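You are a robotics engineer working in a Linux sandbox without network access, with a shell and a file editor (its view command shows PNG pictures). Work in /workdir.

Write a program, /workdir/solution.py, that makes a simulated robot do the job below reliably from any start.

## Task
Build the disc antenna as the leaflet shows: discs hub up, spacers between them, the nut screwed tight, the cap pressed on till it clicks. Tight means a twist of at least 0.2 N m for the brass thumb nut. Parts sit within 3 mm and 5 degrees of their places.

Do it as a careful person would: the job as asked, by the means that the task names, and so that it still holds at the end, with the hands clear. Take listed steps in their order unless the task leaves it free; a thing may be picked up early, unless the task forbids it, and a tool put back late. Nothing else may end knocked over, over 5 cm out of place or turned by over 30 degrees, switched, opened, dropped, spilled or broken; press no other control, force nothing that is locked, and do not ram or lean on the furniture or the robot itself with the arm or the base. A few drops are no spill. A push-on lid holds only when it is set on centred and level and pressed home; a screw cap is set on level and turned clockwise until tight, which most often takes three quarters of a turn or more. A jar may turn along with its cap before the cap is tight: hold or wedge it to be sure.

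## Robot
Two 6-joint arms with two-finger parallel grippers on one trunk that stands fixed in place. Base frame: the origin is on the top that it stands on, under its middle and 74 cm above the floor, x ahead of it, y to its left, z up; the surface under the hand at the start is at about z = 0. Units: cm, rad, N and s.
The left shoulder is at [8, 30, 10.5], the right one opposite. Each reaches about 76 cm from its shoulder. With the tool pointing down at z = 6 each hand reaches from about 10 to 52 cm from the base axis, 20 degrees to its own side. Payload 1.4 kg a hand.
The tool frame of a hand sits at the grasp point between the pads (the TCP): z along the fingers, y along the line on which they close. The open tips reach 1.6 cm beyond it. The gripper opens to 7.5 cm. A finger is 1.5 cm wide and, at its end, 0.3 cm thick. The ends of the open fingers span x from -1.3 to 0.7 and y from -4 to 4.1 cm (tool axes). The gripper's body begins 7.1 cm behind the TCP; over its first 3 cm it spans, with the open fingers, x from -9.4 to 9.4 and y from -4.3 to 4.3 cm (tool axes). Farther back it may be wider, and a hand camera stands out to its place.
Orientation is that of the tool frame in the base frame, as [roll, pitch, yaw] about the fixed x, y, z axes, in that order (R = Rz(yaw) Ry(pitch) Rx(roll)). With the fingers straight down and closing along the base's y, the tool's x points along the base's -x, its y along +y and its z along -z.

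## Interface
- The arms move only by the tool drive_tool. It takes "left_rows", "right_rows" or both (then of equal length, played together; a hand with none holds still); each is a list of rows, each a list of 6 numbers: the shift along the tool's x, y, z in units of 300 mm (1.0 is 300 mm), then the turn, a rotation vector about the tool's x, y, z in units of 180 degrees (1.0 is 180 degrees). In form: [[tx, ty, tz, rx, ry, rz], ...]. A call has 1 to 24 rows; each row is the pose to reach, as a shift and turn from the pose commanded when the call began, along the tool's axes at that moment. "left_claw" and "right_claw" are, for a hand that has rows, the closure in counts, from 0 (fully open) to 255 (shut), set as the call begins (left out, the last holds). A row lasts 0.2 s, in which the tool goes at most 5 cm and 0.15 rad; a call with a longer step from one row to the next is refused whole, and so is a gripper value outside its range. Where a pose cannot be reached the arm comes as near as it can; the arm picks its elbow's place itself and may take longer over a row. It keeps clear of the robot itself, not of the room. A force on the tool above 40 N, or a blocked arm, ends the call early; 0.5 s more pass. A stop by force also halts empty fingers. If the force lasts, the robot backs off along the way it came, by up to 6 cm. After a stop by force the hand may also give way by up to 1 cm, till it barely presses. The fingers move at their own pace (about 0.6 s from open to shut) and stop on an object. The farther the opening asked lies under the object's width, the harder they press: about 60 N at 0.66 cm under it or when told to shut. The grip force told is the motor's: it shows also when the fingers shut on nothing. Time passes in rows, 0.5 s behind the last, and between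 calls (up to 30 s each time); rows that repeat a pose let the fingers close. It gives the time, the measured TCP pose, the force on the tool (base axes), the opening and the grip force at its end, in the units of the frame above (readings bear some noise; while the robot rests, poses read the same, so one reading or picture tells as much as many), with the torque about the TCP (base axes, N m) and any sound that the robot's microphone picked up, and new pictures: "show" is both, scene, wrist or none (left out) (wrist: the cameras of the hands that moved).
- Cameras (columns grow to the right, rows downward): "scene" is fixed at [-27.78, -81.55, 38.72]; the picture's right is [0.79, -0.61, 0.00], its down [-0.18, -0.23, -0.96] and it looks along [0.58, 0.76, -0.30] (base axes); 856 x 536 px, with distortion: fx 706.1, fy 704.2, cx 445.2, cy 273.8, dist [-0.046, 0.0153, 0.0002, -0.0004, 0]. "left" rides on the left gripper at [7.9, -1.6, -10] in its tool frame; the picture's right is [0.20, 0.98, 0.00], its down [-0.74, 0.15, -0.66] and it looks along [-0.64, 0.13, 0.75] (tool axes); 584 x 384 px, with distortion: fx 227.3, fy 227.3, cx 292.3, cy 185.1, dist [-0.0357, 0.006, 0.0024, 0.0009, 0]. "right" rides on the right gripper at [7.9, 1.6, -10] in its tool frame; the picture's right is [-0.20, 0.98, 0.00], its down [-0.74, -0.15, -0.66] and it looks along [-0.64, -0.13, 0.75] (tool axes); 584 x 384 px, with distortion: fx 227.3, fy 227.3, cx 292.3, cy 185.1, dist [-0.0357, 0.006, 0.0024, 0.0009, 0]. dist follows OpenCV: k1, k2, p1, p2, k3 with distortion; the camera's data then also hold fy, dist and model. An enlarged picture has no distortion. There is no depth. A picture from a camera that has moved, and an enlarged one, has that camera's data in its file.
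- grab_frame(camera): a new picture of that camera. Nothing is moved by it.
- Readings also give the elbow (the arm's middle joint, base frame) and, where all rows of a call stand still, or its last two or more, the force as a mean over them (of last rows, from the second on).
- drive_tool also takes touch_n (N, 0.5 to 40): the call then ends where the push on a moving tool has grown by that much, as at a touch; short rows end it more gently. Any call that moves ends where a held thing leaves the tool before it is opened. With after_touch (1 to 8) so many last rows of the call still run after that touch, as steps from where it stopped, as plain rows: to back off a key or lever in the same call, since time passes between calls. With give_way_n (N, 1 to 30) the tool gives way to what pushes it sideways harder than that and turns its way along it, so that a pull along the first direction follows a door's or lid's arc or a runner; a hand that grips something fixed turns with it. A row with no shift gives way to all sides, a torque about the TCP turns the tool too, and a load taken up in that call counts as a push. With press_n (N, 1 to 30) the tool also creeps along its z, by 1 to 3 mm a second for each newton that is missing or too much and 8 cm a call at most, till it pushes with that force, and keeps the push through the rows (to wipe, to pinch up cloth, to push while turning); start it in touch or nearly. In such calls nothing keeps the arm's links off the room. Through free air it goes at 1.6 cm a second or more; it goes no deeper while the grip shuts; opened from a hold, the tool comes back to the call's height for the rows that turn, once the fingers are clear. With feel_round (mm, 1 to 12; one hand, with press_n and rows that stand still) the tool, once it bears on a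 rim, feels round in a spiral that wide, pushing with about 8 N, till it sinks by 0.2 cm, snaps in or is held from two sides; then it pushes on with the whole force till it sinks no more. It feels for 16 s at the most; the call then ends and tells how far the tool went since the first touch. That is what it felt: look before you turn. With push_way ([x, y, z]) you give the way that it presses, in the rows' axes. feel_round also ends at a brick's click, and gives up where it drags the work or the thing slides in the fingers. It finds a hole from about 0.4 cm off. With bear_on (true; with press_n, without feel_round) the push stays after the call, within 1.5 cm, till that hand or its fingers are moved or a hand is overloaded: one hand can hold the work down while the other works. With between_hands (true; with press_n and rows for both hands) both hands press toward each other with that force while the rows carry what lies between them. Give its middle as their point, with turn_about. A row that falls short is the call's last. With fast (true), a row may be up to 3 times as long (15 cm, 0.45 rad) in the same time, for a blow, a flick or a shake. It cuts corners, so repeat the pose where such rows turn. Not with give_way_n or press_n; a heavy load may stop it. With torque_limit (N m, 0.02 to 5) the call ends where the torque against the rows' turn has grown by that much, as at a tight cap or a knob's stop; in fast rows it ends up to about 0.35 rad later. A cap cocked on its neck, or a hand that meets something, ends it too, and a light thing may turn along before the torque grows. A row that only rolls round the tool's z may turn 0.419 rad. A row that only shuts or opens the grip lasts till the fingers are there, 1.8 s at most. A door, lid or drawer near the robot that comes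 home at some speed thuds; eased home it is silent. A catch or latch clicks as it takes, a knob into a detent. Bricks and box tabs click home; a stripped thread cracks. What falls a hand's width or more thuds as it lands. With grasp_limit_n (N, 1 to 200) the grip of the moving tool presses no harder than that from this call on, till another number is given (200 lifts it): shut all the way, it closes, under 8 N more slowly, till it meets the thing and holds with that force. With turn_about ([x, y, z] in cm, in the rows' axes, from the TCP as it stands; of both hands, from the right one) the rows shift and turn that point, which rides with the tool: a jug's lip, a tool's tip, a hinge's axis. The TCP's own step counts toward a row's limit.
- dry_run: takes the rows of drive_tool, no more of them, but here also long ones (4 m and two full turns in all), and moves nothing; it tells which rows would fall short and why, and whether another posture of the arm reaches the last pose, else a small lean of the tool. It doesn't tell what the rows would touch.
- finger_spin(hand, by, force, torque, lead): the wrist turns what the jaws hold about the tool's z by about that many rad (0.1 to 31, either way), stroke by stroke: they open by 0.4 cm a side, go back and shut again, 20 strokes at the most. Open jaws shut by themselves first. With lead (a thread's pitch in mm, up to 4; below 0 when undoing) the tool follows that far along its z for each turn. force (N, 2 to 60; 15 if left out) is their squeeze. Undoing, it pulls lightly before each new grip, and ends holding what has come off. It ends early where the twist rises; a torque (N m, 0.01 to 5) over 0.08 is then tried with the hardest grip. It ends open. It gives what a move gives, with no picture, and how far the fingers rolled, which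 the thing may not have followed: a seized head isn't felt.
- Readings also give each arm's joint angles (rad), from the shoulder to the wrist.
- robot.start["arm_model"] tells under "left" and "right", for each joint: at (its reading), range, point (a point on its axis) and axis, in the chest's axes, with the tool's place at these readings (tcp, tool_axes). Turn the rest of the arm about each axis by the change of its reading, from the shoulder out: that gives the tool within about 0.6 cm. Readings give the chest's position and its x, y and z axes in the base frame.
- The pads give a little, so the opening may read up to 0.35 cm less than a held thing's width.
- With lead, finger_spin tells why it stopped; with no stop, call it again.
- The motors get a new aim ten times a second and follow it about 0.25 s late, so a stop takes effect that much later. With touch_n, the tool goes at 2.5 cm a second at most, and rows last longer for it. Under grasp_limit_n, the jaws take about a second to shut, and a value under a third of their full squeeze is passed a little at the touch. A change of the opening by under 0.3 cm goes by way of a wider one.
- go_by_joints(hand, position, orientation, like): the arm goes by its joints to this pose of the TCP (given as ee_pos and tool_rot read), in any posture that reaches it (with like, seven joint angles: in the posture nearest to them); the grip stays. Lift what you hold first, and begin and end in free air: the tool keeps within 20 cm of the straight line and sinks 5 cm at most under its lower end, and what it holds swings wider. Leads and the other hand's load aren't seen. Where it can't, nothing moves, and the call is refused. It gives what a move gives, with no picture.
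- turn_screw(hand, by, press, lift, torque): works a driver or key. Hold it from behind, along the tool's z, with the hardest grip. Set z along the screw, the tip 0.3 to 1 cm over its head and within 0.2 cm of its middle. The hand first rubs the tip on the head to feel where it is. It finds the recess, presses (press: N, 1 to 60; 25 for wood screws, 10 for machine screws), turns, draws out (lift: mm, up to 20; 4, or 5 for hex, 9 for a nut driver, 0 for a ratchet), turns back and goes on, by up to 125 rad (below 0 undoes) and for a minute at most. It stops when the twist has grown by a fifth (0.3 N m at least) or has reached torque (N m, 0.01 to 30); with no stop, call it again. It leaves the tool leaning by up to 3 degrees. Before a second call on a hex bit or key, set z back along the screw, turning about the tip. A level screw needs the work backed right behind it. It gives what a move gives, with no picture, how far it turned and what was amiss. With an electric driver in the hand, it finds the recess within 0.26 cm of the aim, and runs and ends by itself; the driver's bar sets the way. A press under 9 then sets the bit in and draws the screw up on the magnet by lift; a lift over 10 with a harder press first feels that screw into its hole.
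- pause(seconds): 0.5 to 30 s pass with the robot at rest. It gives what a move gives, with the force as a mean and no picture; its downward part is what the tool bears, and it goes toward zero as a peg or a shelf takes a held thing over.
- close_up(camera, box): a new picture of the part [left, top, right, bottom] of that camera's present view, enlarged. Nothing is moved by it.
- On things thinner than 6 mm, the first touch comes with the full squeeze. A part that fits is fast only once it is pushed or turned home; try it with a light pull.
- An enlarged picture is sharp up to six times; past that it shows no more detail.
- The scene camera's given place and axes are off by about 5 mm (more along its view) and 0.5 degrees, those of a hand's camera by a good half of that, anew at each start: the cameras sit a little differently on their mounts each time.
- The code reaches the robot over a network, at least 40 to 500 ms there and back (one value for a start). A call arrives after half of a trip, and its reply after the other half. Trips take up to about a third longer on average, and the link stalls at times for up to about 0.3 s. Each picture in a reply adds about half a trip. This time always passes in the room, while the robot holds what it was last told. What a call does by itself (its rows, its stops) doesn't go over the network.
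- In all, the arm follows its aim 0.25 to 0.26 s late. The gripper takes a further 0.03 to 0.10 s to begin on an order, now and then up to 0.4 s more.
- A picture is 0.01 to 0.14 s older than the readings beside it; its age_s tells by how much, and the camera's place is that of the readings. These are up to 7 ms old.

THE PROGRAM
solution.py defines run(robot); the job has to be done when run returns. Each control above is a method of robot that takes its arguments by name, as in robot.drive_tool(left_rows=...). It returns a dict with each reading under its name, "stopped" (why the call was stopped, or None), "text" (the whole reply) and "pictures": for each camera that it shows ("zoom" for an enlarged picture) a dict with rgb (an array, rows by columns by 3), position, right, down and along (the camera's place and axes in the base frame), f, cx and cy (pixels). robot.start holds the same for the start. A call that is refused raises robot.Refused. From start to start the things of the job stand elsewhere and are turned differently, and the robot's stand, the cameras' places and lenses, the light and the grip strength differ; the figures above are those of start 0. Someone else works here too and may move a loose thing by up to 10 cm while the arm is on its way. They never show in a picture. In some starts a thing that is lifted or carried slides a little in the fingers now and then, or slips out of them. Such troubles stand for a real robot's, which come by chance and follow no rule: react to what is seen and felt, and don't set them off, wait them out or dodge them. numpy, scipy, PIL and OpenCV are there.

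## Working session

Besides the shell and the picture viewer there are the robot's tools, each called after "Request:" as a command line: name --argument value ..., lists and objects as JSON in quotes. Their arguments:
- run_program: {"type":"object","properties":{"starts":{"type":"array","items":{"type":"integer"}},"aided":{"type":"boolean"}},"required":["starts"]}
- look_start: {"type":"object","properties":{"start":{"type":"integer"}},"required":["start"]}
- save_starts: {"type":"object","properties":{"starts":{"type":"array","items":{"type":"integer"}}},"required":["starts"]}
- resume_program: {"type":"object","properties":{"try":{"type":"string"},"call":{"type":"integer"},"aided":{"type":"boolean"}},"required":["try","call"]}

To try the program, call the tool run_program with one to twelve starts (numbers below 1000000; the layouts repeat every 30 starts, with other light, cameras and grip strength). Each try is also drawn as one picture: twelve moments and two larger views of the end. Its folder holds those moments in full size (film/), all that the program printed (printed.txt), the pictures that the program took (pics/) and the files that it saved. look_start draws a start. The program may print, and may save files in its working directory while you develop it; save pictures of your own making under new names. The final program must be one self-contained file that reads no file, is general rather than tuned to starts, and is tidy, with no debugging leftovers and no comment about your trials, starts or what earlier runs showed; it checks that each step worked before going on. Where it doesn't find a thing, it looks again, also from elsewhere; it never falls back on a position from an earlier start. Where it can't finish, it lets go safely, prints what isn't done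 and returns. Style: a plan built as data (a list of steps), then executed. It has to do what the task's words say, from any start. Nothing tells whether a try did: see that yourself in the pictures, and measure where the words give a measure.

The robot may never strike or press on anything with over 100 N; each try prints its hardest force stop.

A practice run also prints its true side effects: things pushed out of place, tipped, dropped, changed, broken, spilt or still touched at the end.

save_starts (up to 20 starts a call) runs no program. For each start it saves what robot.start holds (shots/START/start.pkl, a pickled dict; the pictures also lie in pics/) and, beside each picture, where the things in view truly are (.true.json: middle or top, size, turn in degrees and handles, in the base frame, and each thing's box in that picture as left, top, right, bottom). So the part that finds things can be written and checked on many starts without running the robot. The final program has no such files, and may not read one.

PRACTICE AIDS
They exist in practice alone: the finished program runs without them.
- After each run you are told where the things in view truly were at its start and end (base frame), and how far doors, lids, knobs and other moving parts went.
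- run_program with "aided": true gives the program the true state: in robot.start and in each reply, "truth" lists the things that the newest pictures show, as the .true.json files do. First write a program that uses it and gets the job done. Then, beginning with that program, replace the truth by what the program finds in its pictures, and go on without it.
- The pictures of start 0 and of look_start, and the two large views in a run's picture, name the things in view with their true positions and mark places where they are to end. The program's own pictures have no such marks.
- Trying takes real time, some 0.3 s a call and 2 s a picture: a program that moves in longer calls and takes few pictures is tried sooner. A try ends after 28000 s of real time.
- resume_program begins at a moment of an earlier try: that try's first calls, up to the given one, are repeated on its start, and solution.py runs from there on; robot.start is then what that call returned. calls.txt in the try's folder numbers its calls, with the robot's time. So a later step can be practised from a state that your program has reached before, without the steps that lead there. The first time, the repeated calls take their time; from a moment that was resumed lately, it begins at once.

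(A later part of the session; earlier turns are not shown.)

```bash
cd /workdir && ls && wc -l src/*.py dev/*.py && cat src/a_geom.py
```

```text
dev
mk.sh
pics
runs
shots
solution.py
src
start0
  322 src/a_geom.py
  207 src/b_shapes.py
  215 src/c_arm.py
  226 src/d_job.py
   74 dev/base.py
   23 dev/det.py
   23 dev/dims.py
   48 dev/dims2.py
   23 dev/e1.py
   31 dev/e2.py
   33 dev/e3.py
   10 dev/e4.py
   27 dev/e5.py
   14 dev/e6.py
   22 dev/e7.py
    7 dev/e8.py
   30 dev/hook.py
   31 dev/kin.py
   18 dev/load.py
   10 dev/mont.py
   14 dev/rod.py
   23 dev/rod2.py
   66 dev/study.py
   29 dev/study2.py
   17 dev/tip.py
   28 dev/tip2.py
   14 dev/tip3.py
 1585 total
import cv2
import numpy as np
from scipy import ndimage
from scipy.spatial.transform import Rotation

UP = np.array([0.0, 0.0, 1.0])
DEG = np.pi / 180
norm, inverse = np.linalg.norm, np.linalg.inv


# ---------------------------------------------------------------- geometry

def unit(v):
    return v / norm(v, axis=-1, keepdims=True)


def spin(rotvec):
    return cv2.Rodrigues(np.asarray(rotvec, float))[0]


def rotvec(R):
    return Rotation.from_matrix(R).as_rotvec()


def swing(a, b):
    """The shortest turn that takes the direction a to b."""
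    c = np.cross(a, b)
    return spin(c * np.arctan2(norm(c), a @ b) / max(norm(c), 1e-12))


def angle(a, b):
    return np.arctan2(norm(np.cross(a, b)), a @ b)


def upright_frame(axis):
    return swing(UP, axis) if axis[2] > -0.999999 else np.diag([1.0, -1.0, -1.0])


def heading(azimuth):
    return np.array([np.cos(azimuth), np.sin(azimuth), 0.0])


def leaning(azimuth, lean):
    """Tool axes for fingers that point down and lean toward an azimuth, closing level."""
    return spin(UP * azimuth) @ spin([0, -lean, 0]) @ np.diag([-1.0, 1.0, -1.0])


def pose_of(position, axes):
    pose = np.eye(4)
    pose[:3, :3], pose[:3, 3] = axes, position
    return pose


def carry(pose, points):
    return np.asarray(points) @ pose[:3, :3].T + pose[:3, 3]


def shifted(pose, shift):
    return pose_of(pose[:3, 3] + shift, pose[:3, :3])


def turn_about(point, turn):
    return pose_of(point - turn @ point, turn)


def gap_between(a, b):
    """The shift and the turn, in base axes, that take pose a to pose b."""
    return np.r_[b[:3, 3] - a[:3, 3], rotvec(b[:3, :3] @ a[:3, :3].T)]


def nudged(pose, gap):
    return pose_of(pose[:3, 3] + gap[:3], spin(gap[3:]) @ pose[:3, :3])


def off_segment(points, a, b):
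    """Distances of points from the segment from a to b."""
    share = np.clip((points - a) @ (b - a) / max((b - a) @ (b - a), 1e-9), 0, 1)
    return norm(points - a - share[..., None] * (b - a), axis=-1)


# ---------------------------------------------------------------- finding shapes in pictures

class View:
    """A picture with its camera, placed in some frame."""

    def __init__(self, picture, eye, axes):
        self.picture, self.eye, self.axes = picture, eye, axes
        self.rgb = picture["rgb"].astype(np.float32)
        self.size = np.array(self.rgb.shape[1::-1])
        self.focal = np.array([picture["f"], picture.get("fy", picture["f"])])
        self.centre = np.array([picture["cx"], picture["cy"]])
        self.dist = np.asarray(picture.get("dist", np.zeros(5)), float)
        self.blocked = np.zeros(self.rgb.shape[:2], np.float32)

    def bend(self, xy):
        k1, k2, p1, p2, k3 = self.dist
        x, y = xy[..., 0], xy[..., 1]
        r2 = np.minimum(x * x + y * y, 4.0)
        radial = 1 + r2 * (k1 + r2 * (k2 + r2 * k3))
        return np.stack([x * radial + 2 * p1 * x * y + p2 * (r2 + 2 * x * x),
                         y * radial + 2 * p2 * x * y + p1 * (r2 + 2 * y * y)], -1)

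    def project(self, points):
        local = (np.asarray(points) - self.eye) @ self.axes
        return self.bend(local[..., :2] / np.maximum(local[..., 2:], 0.1)) * self.focal + self.centre

    def rays(self, pixels):
        seen = (np.asarray(pixels, float) - self.centre) / self.focal
        xy = seen
        for _ in range(5):
            xy = xy + seen - self.bend(xy)
        return unit(np.concatenate([xy, np.ones_like(xy[..., :1])], -1)) @ self.axes.T

    def on_level(self, pixels, z):
        rays = self.rays(pixels)
        return self.eye + rays * (z - self.eye[2]) / np.minimum(rays[..., 2:], -0.02)

    def inside(self, pixels, margin=0):
        return np.all((pixels >= margin) & (pixels <= self.size - 1 - margin), -1)

    def clear(self, pixels, margin=0):
        return self.inside(pixels, margin) & (sample(self.blocked, pixels) == 0)

    def cover(self, bodies):
        """The part of the picture that convex bodies, each given by its points, take up."""
        mask = np.zeros(self.rgb.shape[:2], np.uint8)
        for body in bodies:
            pixels = np.clip(self.project(body), -3000, 3000)
            cv2.fillConvexPoly(mask, cv2.convexHull(np.int32(pixels * 16)), 1, shift=4)
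        return mask

    def block(self, bodies, margin=3):
        """Leave out of every search what these bodies hide."""
        self.blocked[cv2.dilate(self.cover(bodies), np.ones((2 * margin + 1,) * 2, np.uint8)) > 0] = 1

    def scale(self, point):
        """Pixels to the centimetre at a point."""
        return self.focal[0] / max((point - self.eye) @ self.axes[:, 2], 0.1)


def sample(image, pixels):
    flat = pixels.reshape(len(pixels), -1, 2).astype(np.float32)
    values = cv2.remap(image, flat, None, cv2.INTER_LINEAR, borderMode=cv2.BORDER_REPLICATE)
    return values.reshape(pixels.shape[:-1] + image.shape[2:])


class Solid:
    """A turned part: cones (radius below, radius above, from, to), and rings and grooves (radius, height)."""

    def __init__(self, cones, rings=(), grooves=(), rims=True):
        self.cones, self.grooves = cones, list(grooves)
        self.rings = sorted(set(rings) | {rim for c in cones for rim in ((c[0], c[2]), (c[1], c[3])) if rims})
        self.radius = max(max(c[:2]) for c in cones)
        self.height = max(c[3] for c in cones)
        self.middle = (self.height + min(c[2] for c in cones)) / 2

    def hides(self, points, eye):
        """Which points, in the part's own axes, lie behind or in it."""
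        way = eye - points
        way[:, 2] = np.where(np.abs(way[:, 2]) < 1e-6, 1e-6, way[:, 2])
        nearest = -(points[:, :2] * way[:, :2]).sum(1) / np.maximum((way[:, :2] ** 2).sum(1), 1e-9)
        hidden = np.zeros(len(points), bool)
        for r0, r1, z0, z1 in self.cones:
            a, b = (z0 + 0.002 - points[:, 2]) / way[:, 2], (z1 - 0.002 - points[:, 2]) / way[:, 2]
            first, last = np.maximum(np.minimum(a, b), 0), np.maximum(a, b)
            for t in (first, last, np.clip(nearest, first, last)):
                p = points + way * t[:, None]
                radius = r0 + (r1 - r0) * (p[:, 2] - z0) / (z1 - z0)
                hidden |= (last > first) & (norm(p[:, :2], axis=1) < radius - 0.002)
        return hidden

    def edges(self, base, axis, eye, step):
        """Visible edge points about a step apart, their directions, and which of them are thin dark lines."""
        frame = upright_frame(axis)
        eye = (eye - base) @ frame
        facing = np.arctan2(eye[1], eye[0])
        arcs = [(r, z, facing + np.linspace(-0.6, 0.6, 5)) for r, z in self.grooves]
        arcs += [(r, z, np.linspace(0, 2 * np.pi, int(np.clip(2 * np.pi * r / step, 16, 200)), endpoint=False))
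                 for r, z in self.rings]
        points = [np.c_[r * np.cos(a), r * np.sin(a), 0 * a + z] for r, z, a in arcs]
        ways = [np.c_[-np.sin(a), np.cos(a), 0 * a] for _, _, a in arcs]
        for r0, r1, z0, z1 in self.cones:
            at_eye = (r0 + (r1 - r0) * (eye[2] - z0) / (z1 - z0)) / max(norm(eye[:2]), 1e-6)
            count = int((z1 - z0) / step)
            if abs(at_eye) < 1 and count:
                t = (np.arange(count)[:, None] + 0.5) / count
                for side in (-1, 1):
                    out = heading(facing + side * np.arccos(at_eye))
                    low, high = out * r0 + UP * z0, out * r1 + UP * z1
                    points.append(low + (high - low) * t)
                    ways.append(np.tile(unit(high - low), (count, 1)))
        points, ways = np.vstack(points), np.vstack(ways)
        lines = np.arange(len(points)) < 5 * len(self.grooves)
        seen = lines | ~self.hides(points, eye)
        return base + points[seen] @ frame.T, ways[seen] @ frame.T, lines[seen]

    def bodies(self, base, axis):
        ring = np.array([heading(a) for a in np.arange(40) * np.pi / 20])
        return [base + np.vstack([ring * r0 + UP * z0, ring * r1 + UP * z1]) @ upright_frame(axis).T
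                for r0, r1, z0, z1 in self.cones]


def edge_candidates(image, pixels, normals, lines, reach):
    """For each pixel, the offsets along its normal at which the picture has edges, and their strength."""
    steps = np.arange(-reach - 1, reach + 1.01, 0.5)
    along = np.array([-1.5, 0, 1.5])[:, None] * (normals[:, None, None, ::-1] * [1, -1])
    cuts = sample(image, pixels[:, None, None] + steps[:, None, None] * normals[:, None, None] + along).mean(2)
    slope = norm(ndimage.gaussian_filter1d(cuts, 1.4, axis=1, order=1, mode="nearest"), axis=2) * 2
    slope[lines] = ndimage.gaussian_filter1d(cuts[lines].mean(2), 2.0, axis=1, order=2, mode="nearest") * 20
    before, here, after = slope[:, :-2], slope[:, 1:-1], slope[:, 2:]
    peak = (here > before) & (here >= after)
    offsets = steps[1:-1] + 0.25 * (before - after) / np.minimum(before - 2 * here + after, -1e-6)
    strength = np.where(peak & (here > 1.5), (here - 1.5) / (np.abs(here) + 6.0), 0)
    best = np.argsort(-strength, 1)[:, :6]
    return np.take_along_axis(offsets, best, 1), np.take_along_axis(strength, best, 1)


def rigid_slopes(view, points, ways, pivot):
    """Pixels and normals of edge points, and their shift along the normal for a small rigid motion."""
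    pixels = view.project(points)
    normals = unit(view.project(points + 0.01 * ways) - pixels + 1e-9)[:, ::-1] * [1, -1]
    shift = np.stack([((view.project(points + 0.01 * e) - pixels) * normals).sum(1) * 100
                      for e in np.eye(3)], 1)
    return pixels, normals, np.hstack([shift, np.cross(points - pivot, shift)])


def settle_edges(slopes, offsets, strength, prior, pull, start, widths):
    """Soft matching of model edges to picture edges, ever narrower; gives the motion and its certainty."""
    motion = start
    for width in widths:
        for _ in range(3):
            miss = offsets - (slopes @ motion)[:, None]
            odds = strength * np.exp(-0.5 * (miss / width) ** 2)
            share = odds / (odds.sum(1, keepdims=True) + 0.08)
            weight = share.sum(1) / (3 * width) ** 2
            certainty = (slopes.T * weight) @ slopes
            motion = np.linalg.solve(certainty + prior,
                                     slopes.T @ (share * offsets).sum(1) / (3 * width) ** 2 + prior @ pull)
    miss = offsets - (slopes @ motion)[:, None]
    support = (np.minimum(strength / 0.4, 1) * np.exp(-0.5 * (miss / 1.0) ** 2)).max(1)
    return motion, certainty, support


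class Fit:
    """Where a part is: the middle of its underside, its axis, and the share of its edges that were found."""

    def __init__(self, base, axis, score=0.0, certainty=None):
        self.base, self.axis, self.score, self.certainty = base, axis, score, certainty

    def carried(self, pose):
        return Fit(carry(pose, self.base), pose[:3, :3] @ self.axis, self.score)


def fit_solid(view, solid, base, axis, shift_sd, turn_sd, reach):
    """Lay a part's edges on those of the picture, starting at most reach pixels off."""
    prior = np.diag(1 / np.r_[np.ones(3) * shift_sd, np.ones(3) * turn_sd] ** 2)
    middle = first_middle = base + axis * solid.middle
    first_axis, fit = axis, Fit(base, axis)
    for reach in (reach, max(reach / 2, 3), 3):
        points, ways, lines = solid.edges(fit.base, fit.axis, view.eye, 4 / view.scale(middle))
        pixels, normals, slopes = rigid_slopes(view, points, ways, middle)
        usable = view.clear(pixels, 3)
        if usable.sum() < 12:
            return Fit(base, axis)
        offsets, strength = edge_candidates(view.rgb, pixels[usable], normals[usable], lines[usable], reach)
        motion, certainty, support = settle_edges(
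            slopes[usable], offsets, strength, prior, np.r_[first_middle - middle, np.cross(fit.axis, first_axis)],
            np.zeros(6), np.geomspace(reach / 2, 0.6, 5))
        middle, new_axis = middle + motion[:3], spin(motion[3:]) @ fit.axis
        fit = Fit(middle - new_axis * solid.middle, new_axis, support.mean(), certainty)
    return fit


def edge_field(image):
    """The direction of the picture's edges as a doubled angle, of length one where they are strong."""
    smooth = cv2.GaussianBlur(image, (0, 0), 1.0)
    gx, gy = cv2.Sobel(smooth, -1, 1, 0) / 8, cv2.Sobel(smooth, -1, 0, 1) / 8
    xx, yy, xy = (gx * gx).sum(2), (gy * gy).sum(2), (gx * gy).sum(2)
    return np.dstack([xx - yy, 2 * xy]) / (xx + yy + 12)[..., None]


def likely_places(view, solid, base, axis, spread, count=3):
    """Slide a part's outline over the picture, nearer and farther too, up to spread cm from a guess."""
    middle = base + axis * solid.middle
    scale, distance = view.scale(middle), norm(middle - view.eye)
    shrink = max(1.0, solid.radius * scale / 45)
    field = edge_field(cv2.resize(view.rgb, None, fx=1 / shrink, fy=1 / shrink, interpolation=cv2.INTER_AREA))
    field *= 1 - cv2.resize(view.blocked, field.shape[1::-1])[..., None]
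    reach = int(spread * scale / shrink) + 2
    margin = 2 * reach + 1
    field = np.pad(field, ((margin, margin), (margin, margin), (0, 0)))
    extent = max(2 * solid.radius, 2 * (solid.height - solid.middle)) * scale / shrink
    steps = int(spread / distance * extent / 4)
    found = []
    for depth in distance + np.arange(-steps, steps + 1) * 4 * distance / extent:
        centre = view.eye + unit(middle - view.eye) * depth
        points, ways, _ = solid.edges(centre - axis * solid.middle, axis, view.eye, 4 * shrink / scale)
        pixels = view.project(points)
        way = unit(view.project(points + 0.01 * ways) - pixels + 1e-9)
        doubled = np.float32(np.c_[way[:, 1] ** 2 - way[:, 0] ** 2, -2 * way[:, 0] * way[:, 1]])
        corners = np.int32(np.round((pixels + 0.5) / shrink - 0.5)) + margin - reach
        usable = np.all((corners >= 0) & (corners + margin <= field.shape[1::-1]), 1)
        score = np.zeros((margin, margin), np.float32)
        for (x, y), direction in zip(corners[usable], doubled[usable]):
            score += field[y:y + margin, x:x + margin] @ direction / len(points)
        for _ in range(count):
            _, best, _, (x, y) = cv2.minMaxLoc(score)
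            pixel = view.project(centre) + np.array([x - reach, y - reach]) * shrink
            found.append((best, pixel, view.eye + view.rays(pixel) * depth - axis * solid.middle))
            cv2.circle(score, (x, y), 5, -1, -1)
    places = []
    for _, pixel, place in sorted(found, key=lambda f: -f[0]):
        if len(places) < count and all(norm(pixel - p) > 5 * shrink for p, _ in places):
            places.append((pixel, place))
    return [place for _, place in places], 5 * shrink


def find_solid(view, solid, base, axis, spread, turn_sd):
    """The best fit of a part within spread cm of a guess."""
    places, reach = likely_places(view, solid, base, axis, spread)
    return max((fit_solid(view, solid, place, axis, 1.0, turn_sd, reach) for place in places),
               key=lambda fit: fit.score)
```

```bash
cd /workdir && cat src/b_shapes.py
```

```text
# ---------------------------------------------------------------- the rod and the fingers

GROOVES = -0.26 - 0.1 * np.arange(27)
THREAD_END = -2.985
SHAFT = Solid([(0.295, 0.295, -2.95, -0.35)], rims=False)
THREAD = Solid([(0.295, 0.295, -2.95, -0.3), (0.24, 0.195, -0.3, 0.0)], [(0.195, 0.0)],
               [(0.28, z) for z in GROOVES], rims=False)


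def match_thread(view, fit, spread):
    """Shift a rod along itself and along the view until its grooves and their ends meet the picture's."""
    tip, axis = fit.base, fit.axis
    toward = unit(np.cross(np.cross(axis, view.eye - tip), axis))
    a = np.linspace(-0.7, 0.7, 21)[:, None]
    heights = np.arange(-3.6 - spread, 0.6 + spread, 0.004)
    pixels = view.project(tip + heights[:, None, None] * axis
                          + 0.28 * (toward * np.cos(a) + np.cross(axis, toward) * np.sin(a)))
    seen = view.clear(pixels, 1).all(1)
    light = np.log(sample(view.rgb, pixels).sum(-1) + 30).mean(1)
    dark = (ndimage.gaussian_filter1d(light, 10) - light) * seen
    front = tip + 0.26 * toward + axis * SHAFT.middle
    stretch = np.exp(np.arange(-spread, spread, 0.03) / norm(front - view.eye))[:, None, None]
    shift = np.arange(-spread, spread, 0.008)[:, None]

    def darkness(places):
        return np.interp(SHAFT.middle + shift + (places - SHAFT.middle) / stretch, heights, dark)

    def grooved(places):
        return np.tanh((darkness(places) - (darkness(places - 0.05) + darkness(places + 0.05)) / 2) / 0.04).sum(2)

    score = (grooved(GROOVES) + 4 * np.tanh(darkness(np.array([THREAD_END]))[..., 0] / 0.25)
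             - np.maximum(grooved(np.array([-0.16, -0.06, -3.16, -3.26])), 0))
    i, j = np.unravel_index(score.argmax(), score.shape)
    moved = view.eye + (front + axis * shift[j, 0] - view.eye) * stretch[i, 0, 0]
    return Fit(tip + moved - front, axis, score[i, j])


def find_rod(view, tip, axis, spread, turn_sd):
    """The threaded end of the rod, within spread cm of a guess. The fit's base is the rod's tip."""
    places, _ = likely_places(view, THREAD, tip, axis, spread)
    fit = max((match_thread(view, fit_solid(view, SHAFT, place, axis, 0.2, 2 * DEG, 8), spread + 0.3)
               for place in places), key=lambda f: f.score)
    fit = match_thread(view, fit_solid(view, SHAFT, fit.base, axis, 0.1, 2 * DEG, 8), 0.35)
    if fit.score < 6:
        return Fit(tip, axis)
    return max((fit_solid(view, THREAD, fit.base + fit.axis * grooves * 0.1, fit.axis, 1.0, turn_sd, 3)
                for grooves in (0, -1, 1)), key=lambda f: f.score - 0.01 * (norm(f.base - fit.base) > 0.07))


class Fingertip:
    """The outline of a finger's end, from the middle of its pad, in tool axes."""

    radius, middle, height = 0.4, 0.8, 1.6
    LINES = np.array([[[0.59, 0, 1.55], [-0.46, 0, 1.57]], [[-0.46, 0, 1.57], [-1.4, 0, 0.57]],
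                      [[0.64, 0.262, 1.49], [0.68, 0.51, 0.0]], [[0.59, 0.01, 1.55], [0.59, 0.24, 1.56]]])
    SECTIONS = [(1.57, -0.46, 0.65, 0.29), (-0.6, -2.5, 0.8, 0.65), (-3.5, -5.5, 1.0, 1.8), (-6.5, -9.4, 1.2, 2.7)]

    def __init__(self, side):
        self.mirror = np.array([1.0, side, 1.0])

    def edges(self, base, axis, eye, step):
        points, ways = [], []
        for a, b in self.LINES * self.mirror:
            t = np.linspace(0.1, 0.9, 3 + int(norm(b - a) / step))[:, None]
            points.append(base + a + (b - a) * t)
            ways.append(unit(b - a) + 0 * t)
        return np.vstack(points), np.vstack(ways), np.zeros(sum(map(len, points)), bool)

    def pad(self, width):
        return np.array([0.0, width / 2, 0.0]) * self.mirror

    def bodies(self, width):
        cuts = [[[x, y, z] for x in (back, front) for y in (0, thick)] for z, back, front, thick in self.SECTIONS]
        return [np.array(a + b) * self.mirror + self.pad(width) for a, b in zip(cuts, cuts[1:])]


FINGERS = (Fingertip(1), Fingertip(-1))
RAIL = np.array([[x, y, z] for x in (-9.4, 1.2) for y in (-4.8, 4.8) for z in (-5.6, -11.0)])
PAD_CORNER = np.array([0.59, 0.0, 1.55])


# ---------------------------------------------------------------- the parts

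class Kind:
    """A kind of part: its shape and colour, the diameter that is gripped, and how low the fingers reach on it."""

    def __init__(self, name, solid, colour, width, grip_level, axis_sd):
        self.name, self.solid, self.colour = name, solid, colour
        self.width, self.grip_level, self.axis_sd = width, grip_level, axis_sd * DEG
        self.seated = round(solid.height, 1)


def disc(name, radius, colour):
    solid = Solid([(radius, radius, 0, 0.15), (0.79, 0.79, 0.15, 1.19)], [(0.33, 1.19), (0.385, 1.19)])
    return Kind(name, solid, colour, 1.58, 0.3, 0.2)


LARGE_DISC = disc("large silver disc", 4.8, "pale")
COPPER_DISC = disc("copper disc", 3.4, "copper")
GOLD_DISC = disc("gold disc", 2.7, "gold")
SMALL_DISC = disc("small silver disc", 2.1, "pale")
WHITE_SPACER = Kind("white spacer", Solid([(0.75, 0.75, 0, 1.09)], [(0.36, 1.09)]), "pale", 1.5, 0.2, 1.5)
BLACK_SPACER = Kind("black spacer", Solid([(0.75, 0.75, 0, 2.01)], [(0.39, 2.01)]), "black", 1.5, 0.8, 1.0)
NUT = Kind("brass thumb nut", Solid([(0.8, 0.8, 0, 0.45), (1.28, 1.28, 0.45, 1.4)], [(0.33, 1.4)]),
           "gold", 2.56, 0.35, 1.0)
CAP = Kind("red cap", Solid([(0.7, 0.7, 0, 1.34), (0.7, 0.53, 1.34, 1.61)], [(0.7, 1.11)]), "red", 1.4, 0.45, 5.0)
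KINDS = (LARGE_DISC, COPPER_DISC, GOLD_DISC, SMALL_DISC, WHITE_SPACER, BLACK_SPACER, NUT, CAP)

TRAY_FLOOR, FOOT_SIDE, FOOT_TOP, COLLAR_TOP, ROD_TOP = 0.4, 11.0, 1.5, 2.7, 20.7


def hand_grey(view):
    """The colour in which the grey rail of the hand shows in a whole picture."""
    return view.rgb[335:375, 230:350].reshape(-1, 3).mean(0) + 3


def colour_masks(rgb, grey, seen):
    """Sort pixels by colour."""
    rgb = rgb + 3
    red = np.log(rgb[..., 0] / rgb[..., 1] * grey[1] / grey[0])
    blue = np.log(rgb[..., 2] / rgb[..., 1] * grey[1] / grey[2])
    bench = red < -0.13
    light = rgb[..., 1] / np.median(rgb[..., 1][seen & bench] if (seen & bench).any() else rgb[..., 1])
    warm = ~bench & (red - blue > 0.36)
    plain = ~bench & ~warm
    masks = {"pale": plain & (light > 0.85), "black": (plain & (light < 0.95)) | (~warm & (light < 0.45)),
             "red": warm & (red > 0.3) & (blue > -0.45 * red), "gold": warm & (blue < -1.8 * red),
             "copper": warm & (blue <= -0.45 * red) & (blue >= -1.8 * red),
             "tray": bench & (blue < 0.02), "table": bench & (blue >= 0.02)}
    return {name: mask & seen for name, mask in masks.items()}


class Map:
    """A whole picture laid out on a level plane, sorted by colour."""

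    CORNER, SIZE, CELL = np.array([-2.0, -66.0]), (64, 132), 0.125

    def __init__(self, view, level):
        self.view, self.level = view, level
        grid = self.place(np.stack(np.indices([int(n / self.CELL) for n in self.SIZE]), -1))
        pixels = view.project(grid)
        way = grid - view.eye
        self.seen = view.clear(pixels, 2) & (way @ view.axes[:, 2] > 0.5 * norm(way, axis=-1)) & (
            norm(way, axis=-1) < 2.6 * view.eye[2] + 5)
        self.masks = colour_masks(sample(view.rgb, pixels), hand_grey(view), self.seen)

    def place(self, cells):
        return np.concatenate([self.CORNER + cells * self.CELL, 0 * cells[..., :1] + self.level], -1)

    def share(self, mask, point, *radii):
        """How much of some circles round a point lies in a mask."""
        rings = np.array([[point + heading(a) * r for a in np.arange(24) * np.pi / 12] for r in radii])
        return sample(np.float32(mask), ((rings[..., :2] - self.CORNER) / self.CELL)[..., ::-1]).mean()

    def blots(self, mask):
        """The middles and radii of the round patches of a mask."""
        mask = ndimage.binary_closing(mask, iterations=1)
        holes, count = ndimage.label(~mask)
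        mask |= (np.bincount(holes.ravel(), minlength=count + 1) * self.CELL ** 2 < 3.0)[holes]
        depth = cv2.GaussianBlur(cv2.distanceTransform(np.uint8(mask), cv2.DIST_L2, 5), (0, 0), 1.0) * self.CELL
        cells = np.argwhere((depth == ndimage.maximum_filter(depth, 9)) & (depth > 0.4) & (depth < 7))
        blots = []
        for cell in sorted(cells, key=lambda c: -depth[tuple(c)]):
            if all(norm(self.place(cell) - point) > radius + 0.5 for point, radius in blots):
                blots.append((self.place(cell), depth[tuple(cell)] + 0.06))
        return blots

    def sightings(self):
        """What may be parts: (how doubtful, kind, where its underside would be on a tray), the surest first."""
        found = []
        patches = [(colour, self.masks[colour]) for colour in sorted({kind.colour for kind in KINDS})]
        for colour, mask in patches + [("pale", self.masks["pale"] | self.masks["table"])]:
            for point, radius in self.blots(mask):
                same, seen, tray, table = (self.share(m, point, 1.3 * radius + 0.6, 1.3 * radius + 1.3) for m in (
                    mask, self.seen, self.masks["tray"], self.masks["table"]))
                height = TRAY_FLOOR + (0.15 if radius > 1.7 else 0.8)
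                base = self.view.on_level(self.view.project(point), height) * [1, 1, 0] + UP * TRAY_FLOOR
                for kind in KINDS:
                    misfit = abs(radius - kind.solid.radius) / (0.22 + 0.15 * kind.solid.radius)
                    doubt = misfit + 5 * same + 3 * (1 - seen) + 2 * (seen - tray - table) + 0.6 * table
                    if kind.colour == colour and misfit < 1.5 and doubt < 2.5:
                        found.append((doubt, kind, base))
        sightings = []
        for doubt, kind, base in sorted(found, key=lambda f: f[0]):
            if all(other is not kind or norm(base - place) > 1.4 for _, other, place in sightings):
                sightings.append((doubt, kind, base))
        return sightings

    def foot(self):
        """How well the best dark square on the bench fits the antenna's foot, and its middle."""
        shrink = 4
        size = (self.seen.shape[1] // shrink, self.seen.shape[0] // shrink)
        dark, bench = (cv2.resize(np.float32(mask), size, interpolation=cv2.INTER_AREA) for mask in (
            self.masks["black"], self.masks["table"] | self.masks["tray"]))
        offsets = (np.stack(np.indices((41, 41)), -1) - 20) * shrink * self.CELL
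        best = (0.0, None)
        for yaw in np.arange(0, 90, 7.5) * DEG:
            out = np.abs(offsets @ spin(UP * yaw)[:2, :2]).max(-1) - FOOT_SIDE / 2
            rim, around = np.float32((out < 0) & (out > -1.5)), np.float32((out > 0.5) & (out < 2.0))
            score = (cv2.filter2D(dark - bench, -1, rim / rim.sum(), borderType=cv2.BORDER_CONSTANT)
                     + cv2.filter2D(bench - dark, -1, around / around.sum(), borderType=cv2.BORDER_CONSTANT)) / 2
            _, top, _, (column, row) = cv2.minMaxLoc(score)
            if top > best[0]:
                best = (top, self.place((np.array([row, column]) + 0.5) * shrink - 0.5))
        return best
```

```bash
cd /workdir && cat src/c_arm.py
```

```text
# ---------------------------------------------------------------- the arms

class Trouble(Exception):
    """A step did not work out; the message says what was seen or felt."""


class Chain:
    """The kinematics of an arm's six joints."""

    def __init__(self, model, chest):
        self.used = [i for i, axis in enumerate(model["axis"]) if norm(axis) > 0.5]
        self.at, self.limits = np.array(model["at"])[self.used], np.array(model["range"])[self.used]
        self.points = np.array(model["point"])[self.used] + chest
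        self.axes = unit(np.array(model["axis"])[self.used])
        self.tool = pose_of(np.array(model["tcp"]) + chest, spin(rotvec(np.array(model["tool_axes"]).T)))

    def place(self, joints):
        """The axes of the joints, a point on each, and the tool's pose."""
        link, axes, points = np.eye(4), [], []
        for axis, point, turn in zip(self.axes, self.points, joints - self.at):
            axes.append(link[:3, :3] @ axis)
            points.append(carry(link, point))
            link = link @ turn_about(point, spin(axis * turn))
        return np.array(axes), np.array(points), link @ self.tool

    def solve(self, pose, joints, spare=0.0):
        """The joint angles that come nearest to a pose, and whether they reach it."""
        weight = np.array([1, 1, 1, 20, 20, 20.0])
        for _ in range(30):
            axes, points, tool = self.place(joints)
            miss = gap_between(tool, pose) * weight
            slopes = np.hstack([np.cross(axes, tool[:3, 3] - points), axes]) * weight
            step = np.linalg.solve(slopes @ slopes.T + 0.3 * np.eye(6), slopes @ miss)
            before, joints = joints, np.clip(joints + step / max(1, np.abs(step).max() / 0.4),
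                                             self.limits[:, 0] + spare, self.limits[:, 1] - spare)
            if norm(joints - before) < 1e-4:
                break
        return joints, norm(miss) < 0.05


class Arm:
    """An arm with its camera. Poses are those on the table, as far as the arm has learnt its own errors.

    The errors are an offset and a sag for each joint, and a lean and a height for the whole arm.
    """

    ERROR_SD = np.r_[np.array([0.4, 0.6, 0.8, 1.3, 1.6, 2.5, 0.5, 0.5, 0.5, 0.3, 0.5]) * DEG, 0.3]
    UNEXPLAINED = np.array([0.12, 0.35 * DEG, 0.35 * DEG])

    def __init__(self, robot, side):
        self.robot, self.side, self.sign = robot, side, 1 if side == "left" else -1
        self.chain = Chain(robot.start["arm_model"][side], np.array(robot.start["chest position"]))
        self.root = self.chain.points[0] * [1, 1, 0]
        self.errors, self.doubt = np.zeros(12), np.diag(self.ERROR_SD ** 2)
        self.read(robot.start)
        self.order = self.reading
        self.lens = robot.start["pictures"][side]
        self.mount = inverse(self.reading) @ self.camera_pose(self.lens)
        self.mount_shift = np.zeros(3)
        self.held = None

    def read(self, reply):
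        self.reply = reply
        self.reading = pose_of(reply[self.side + "_ee_pos"],
                               Rotation.from_euler("xyz", reply[self.side + "_tool_rot"]).as_matrix())
        self.joints = np.array(reply[self.side + "_joint angles"])[self.chain.used]
        self.width = reply[self.side + "_width"]

    def error_twists(self, joints):
        """For each error, the turn that it causes and a point on that turn's axis."""
        axes, points, tool = self.chain.place(joints)
        levers = (np.cross(tool[:3, 3] - points, -UP) * axes).sum(1)[1:4, None] / 30
        return (np.vstack([axes, axes[1:4] * levers, np.eye(3)[:2]]),
                np.vstack([points, points[1:4], self.root, self.root]))

    def correction(self, joints):
        """What takes a pose as it is read to the pose on the table."""
        turns, points = self.error_twists(joints)
        total = pose_of(UP * self.errors[11], np.eye(3))
        for i in (9, 10, 0, 1, 6, 2, 7, 3, 8, 4, 5):
            total = total @ turn_about(points[i], spin(turns[i] * self.errors[i]))
        return total

    @property
    def pose(self):
        return self.correction(self.joints) @ self.reading

    def learn(self, fit, solid, level, axis_sd=0.0):
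        """Learn from a thing that stands upright at a known level. Gives its fit anew, or None if it doesn't."""
        middle = fit.base + fit.axis * solid.middle
        turns, points = self.error_twists(self.joints)
        slopes = np.vstack([np.c_[np.cross(turns, middle - points)[:, 2], turns[:, :2]], [1, 0, 0]]).T
        miss = np.r_[level + solid.middle - middle[2], np.cross(fit.axis, UP)[:2]]
        spread = inverse(fit.certainty + np.diag([1, 1, 1, 100, 100, 100]))
        spread[3:5, 3:5] += np.eye(2) * axis_sd ** 2
        pull = np.linalg.solve(slopes @ self.doubt @ slopes.T + spread[2:5, 2:5] + np.diag(self.UNEXPLAINED ** 2),
                               np.c_[miss, slopes @ self.doubt])
        if miss @ pull[:, 0] > 30:
            return None
        before = self.correction(self.joints)
        self.errors = self.errors + self.doubt @ slopes.T @ pull[:, 0]
        self.doubt = self.doubt - self.doubt @ slopes.T @ pull[:, 1:]
        motion = spread[:, 2:5] @ pull[:, 0]
        axis = spin(motion[3:]) @ fit.axis
        return Fit(middle + motion[:3] - axis * solid.middle, axis, fit.score).carried(
            self.correction(self.joints) @ inverse(before))

    # -------- moving

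    def joints_for(self, pose, near=None, spare=0.0):
        """The joint readings at a pose, and whether the arm reaches it with so much to spare."""
        if near is None:
            away = pose[:3, 3] - 15 * pose[:3, 2] - self.root
            near = np.array([np.arctan2(away[1], away[0]), 0.3, 1.4, 0.9, 1.57, 0.0])
        for _ in range(2):
            near, reached = self.chain.solve(inverse(self.correction(near)) @ pose, near, spare)
        return near, reached

    def as_read(self, pose):
        return inverse(self.correction(self.joints_for(pose, self.joints)[0])) @ pose

    def drive(self, readings, opening=None, **limits):
        """Go through these poses, given as they are read. Tells whether nothing stopped the arm."""
        if opening is not None:
            limits[self.side + "_claw"] = int(np.clip(round((7.5 - opening) * 34), 0, 255))
        for first in range(0, len(readings), 24):
            steps = [inverse(self.order) @ pose for pose in readings[first:first + 24]]
            rows = [np.r_[step[:3, 3] / 30, rotvec(step[:3, :3]) / np.pi].tolist() for step in steps]
            self.read(self.robot.drive_tool(**{self.side + "_rows": rows}, **limits))
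            if self.reply["stopped"] or "out of reach" in self.reply["text"]:
                self.order = self.reading
                return False
            self.order = readings[first:first + 24][-1]
        return True

    def line(self, start, end, step):
        gap = gap_between(start, end)
        count = int(max(norm(gap[:3]) / step, norm(gap[3:]) / 0.12)) + 1
        return [nudged(start, gap * (i + 1) / count) for i in range(count)]

    def move(self, *poses, step=2.0, rest=2, make_up=0.6, **limits):
        """Go in straight lines, making up for a share of what the tool now lags."""
        self.order = nudged(self.order, make_up * gap_between(self.order, self.reading))
        readings = [self.order]
        for pose in poses:
            readings += self.line(readings[-1], self.as_read(pose), step)
        return self.drive(readings[1:] + readings[-1:] * rest, **limits)

    def travel(self, *poses, opening=None):
        """Go a long way, turning the joints evenly."""
        self.order = nudged(self.order, 0.6 * gap_between(self.order, self.reading))
        readings, joints = [self.order], self.joints
        for pose in poses:
            goal, _ = self.joints_for(pose)
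            count = int(np.abs(goal - joints).max() / 0.05) + 1
            fine = [self.chain.place(joints + (goal - joints) * (i + 1) / count)[2] for i in range(count)]
            for here, ahead in zip(fine, fine[1:] + [None]):
                if ahead is None or len(self.line(readings[-1], ahead, 4.0)) > 1:
                    readings += self.line(readings[-1], here, 4.0)
            joints = goal
        if not self.drive(readings[1:] + readings[-1:] * 2, opening):
            raise Trouble(f"the {self.side} arm was stopped on its way: {self.reply['stopped'] or 'out of reach'}")

    def grip(self, opening, **limits):
        self.drive([self.order] * 4, opening, **limits)

    # -------- looking

    @staticmethod
    def camera_pose(picture):
        axes = np.array([picture["right"], picture["down"], picture["along"]], float).T
        return pose_of(picture["position"], spin(rotvec(axes)))

    def view(self, picture, tool):
        camera = shifted(tool @ self.mount, -tool[:3, :3] @ self.mount_shift)
        view = View(picture, camera[:3, 3], camera[:3, :3])
        view.tool = tool
        return view

    def placed(self, picture, fingers=True):
        view = self.view(picture, self.correction(self.joints) @ self.camera_pose(picture) @ inverse(self.mount))
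        if fingers:
            view.block([carry(view.tool, body) for body in [RAIL] + FINGERS[0].bodies(self.width)
                        + FINGERS[1].bodies(self.width)])
        return view

    def look(self):
        return self.placed(self.robot.grab_frame(camera=self.side)["pictures"][self.side])

    def look_at(self, points, margin, fingers=True):
        """An enlarged picture of these points and so many cm around them."""
        wide = self.view(self.lens, self.pose)
        pixels = wide.project(points)
        border = margin * wide.scale(np.mean(points, 0))
        low, high = pixels.min(0) - border, pixels.max(0) + border
        size = wide.size * np.clip(((high - low) / wide.size).max(), 1 / 6, 1)
        corner = np.clip((low + high - size) / 2, 0, wide.size - size)
        box = [int(round(v)) for v in (*corner, *(corner + size))]
        return self.placed(self.robot.close_up(camera=self.side, box=box)["pictures"]["zoom"], fingers)

    def find_own_fingers(self):
        """Measure where the camera sits against the open fingers. Tells whether both were seen well."""
        certainty, pull = np.eye(3) / 0.3 ** 2, np.zeros(3)
        for finger in FINGERS:
            pad = finger.pad(self.width)
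            picture = self.look_at(carry(self.pose, [pad + [0, 0, 0.9]]), 0, fingers=False).picture
            fit = find_solid(self.view(picture, np.eye(4)), finger, pad, UP, 1.1, 1e-3)
            if fit.score < 0.7:
                return False
            certainty += fit.certainty[:3, :3]
            pull += fit.certainty[:3, :3] @ (fit.base - pad)
        self.mount_shift = self.mount_shift + np.linalg.solve(certainty, pull)
        return True
```

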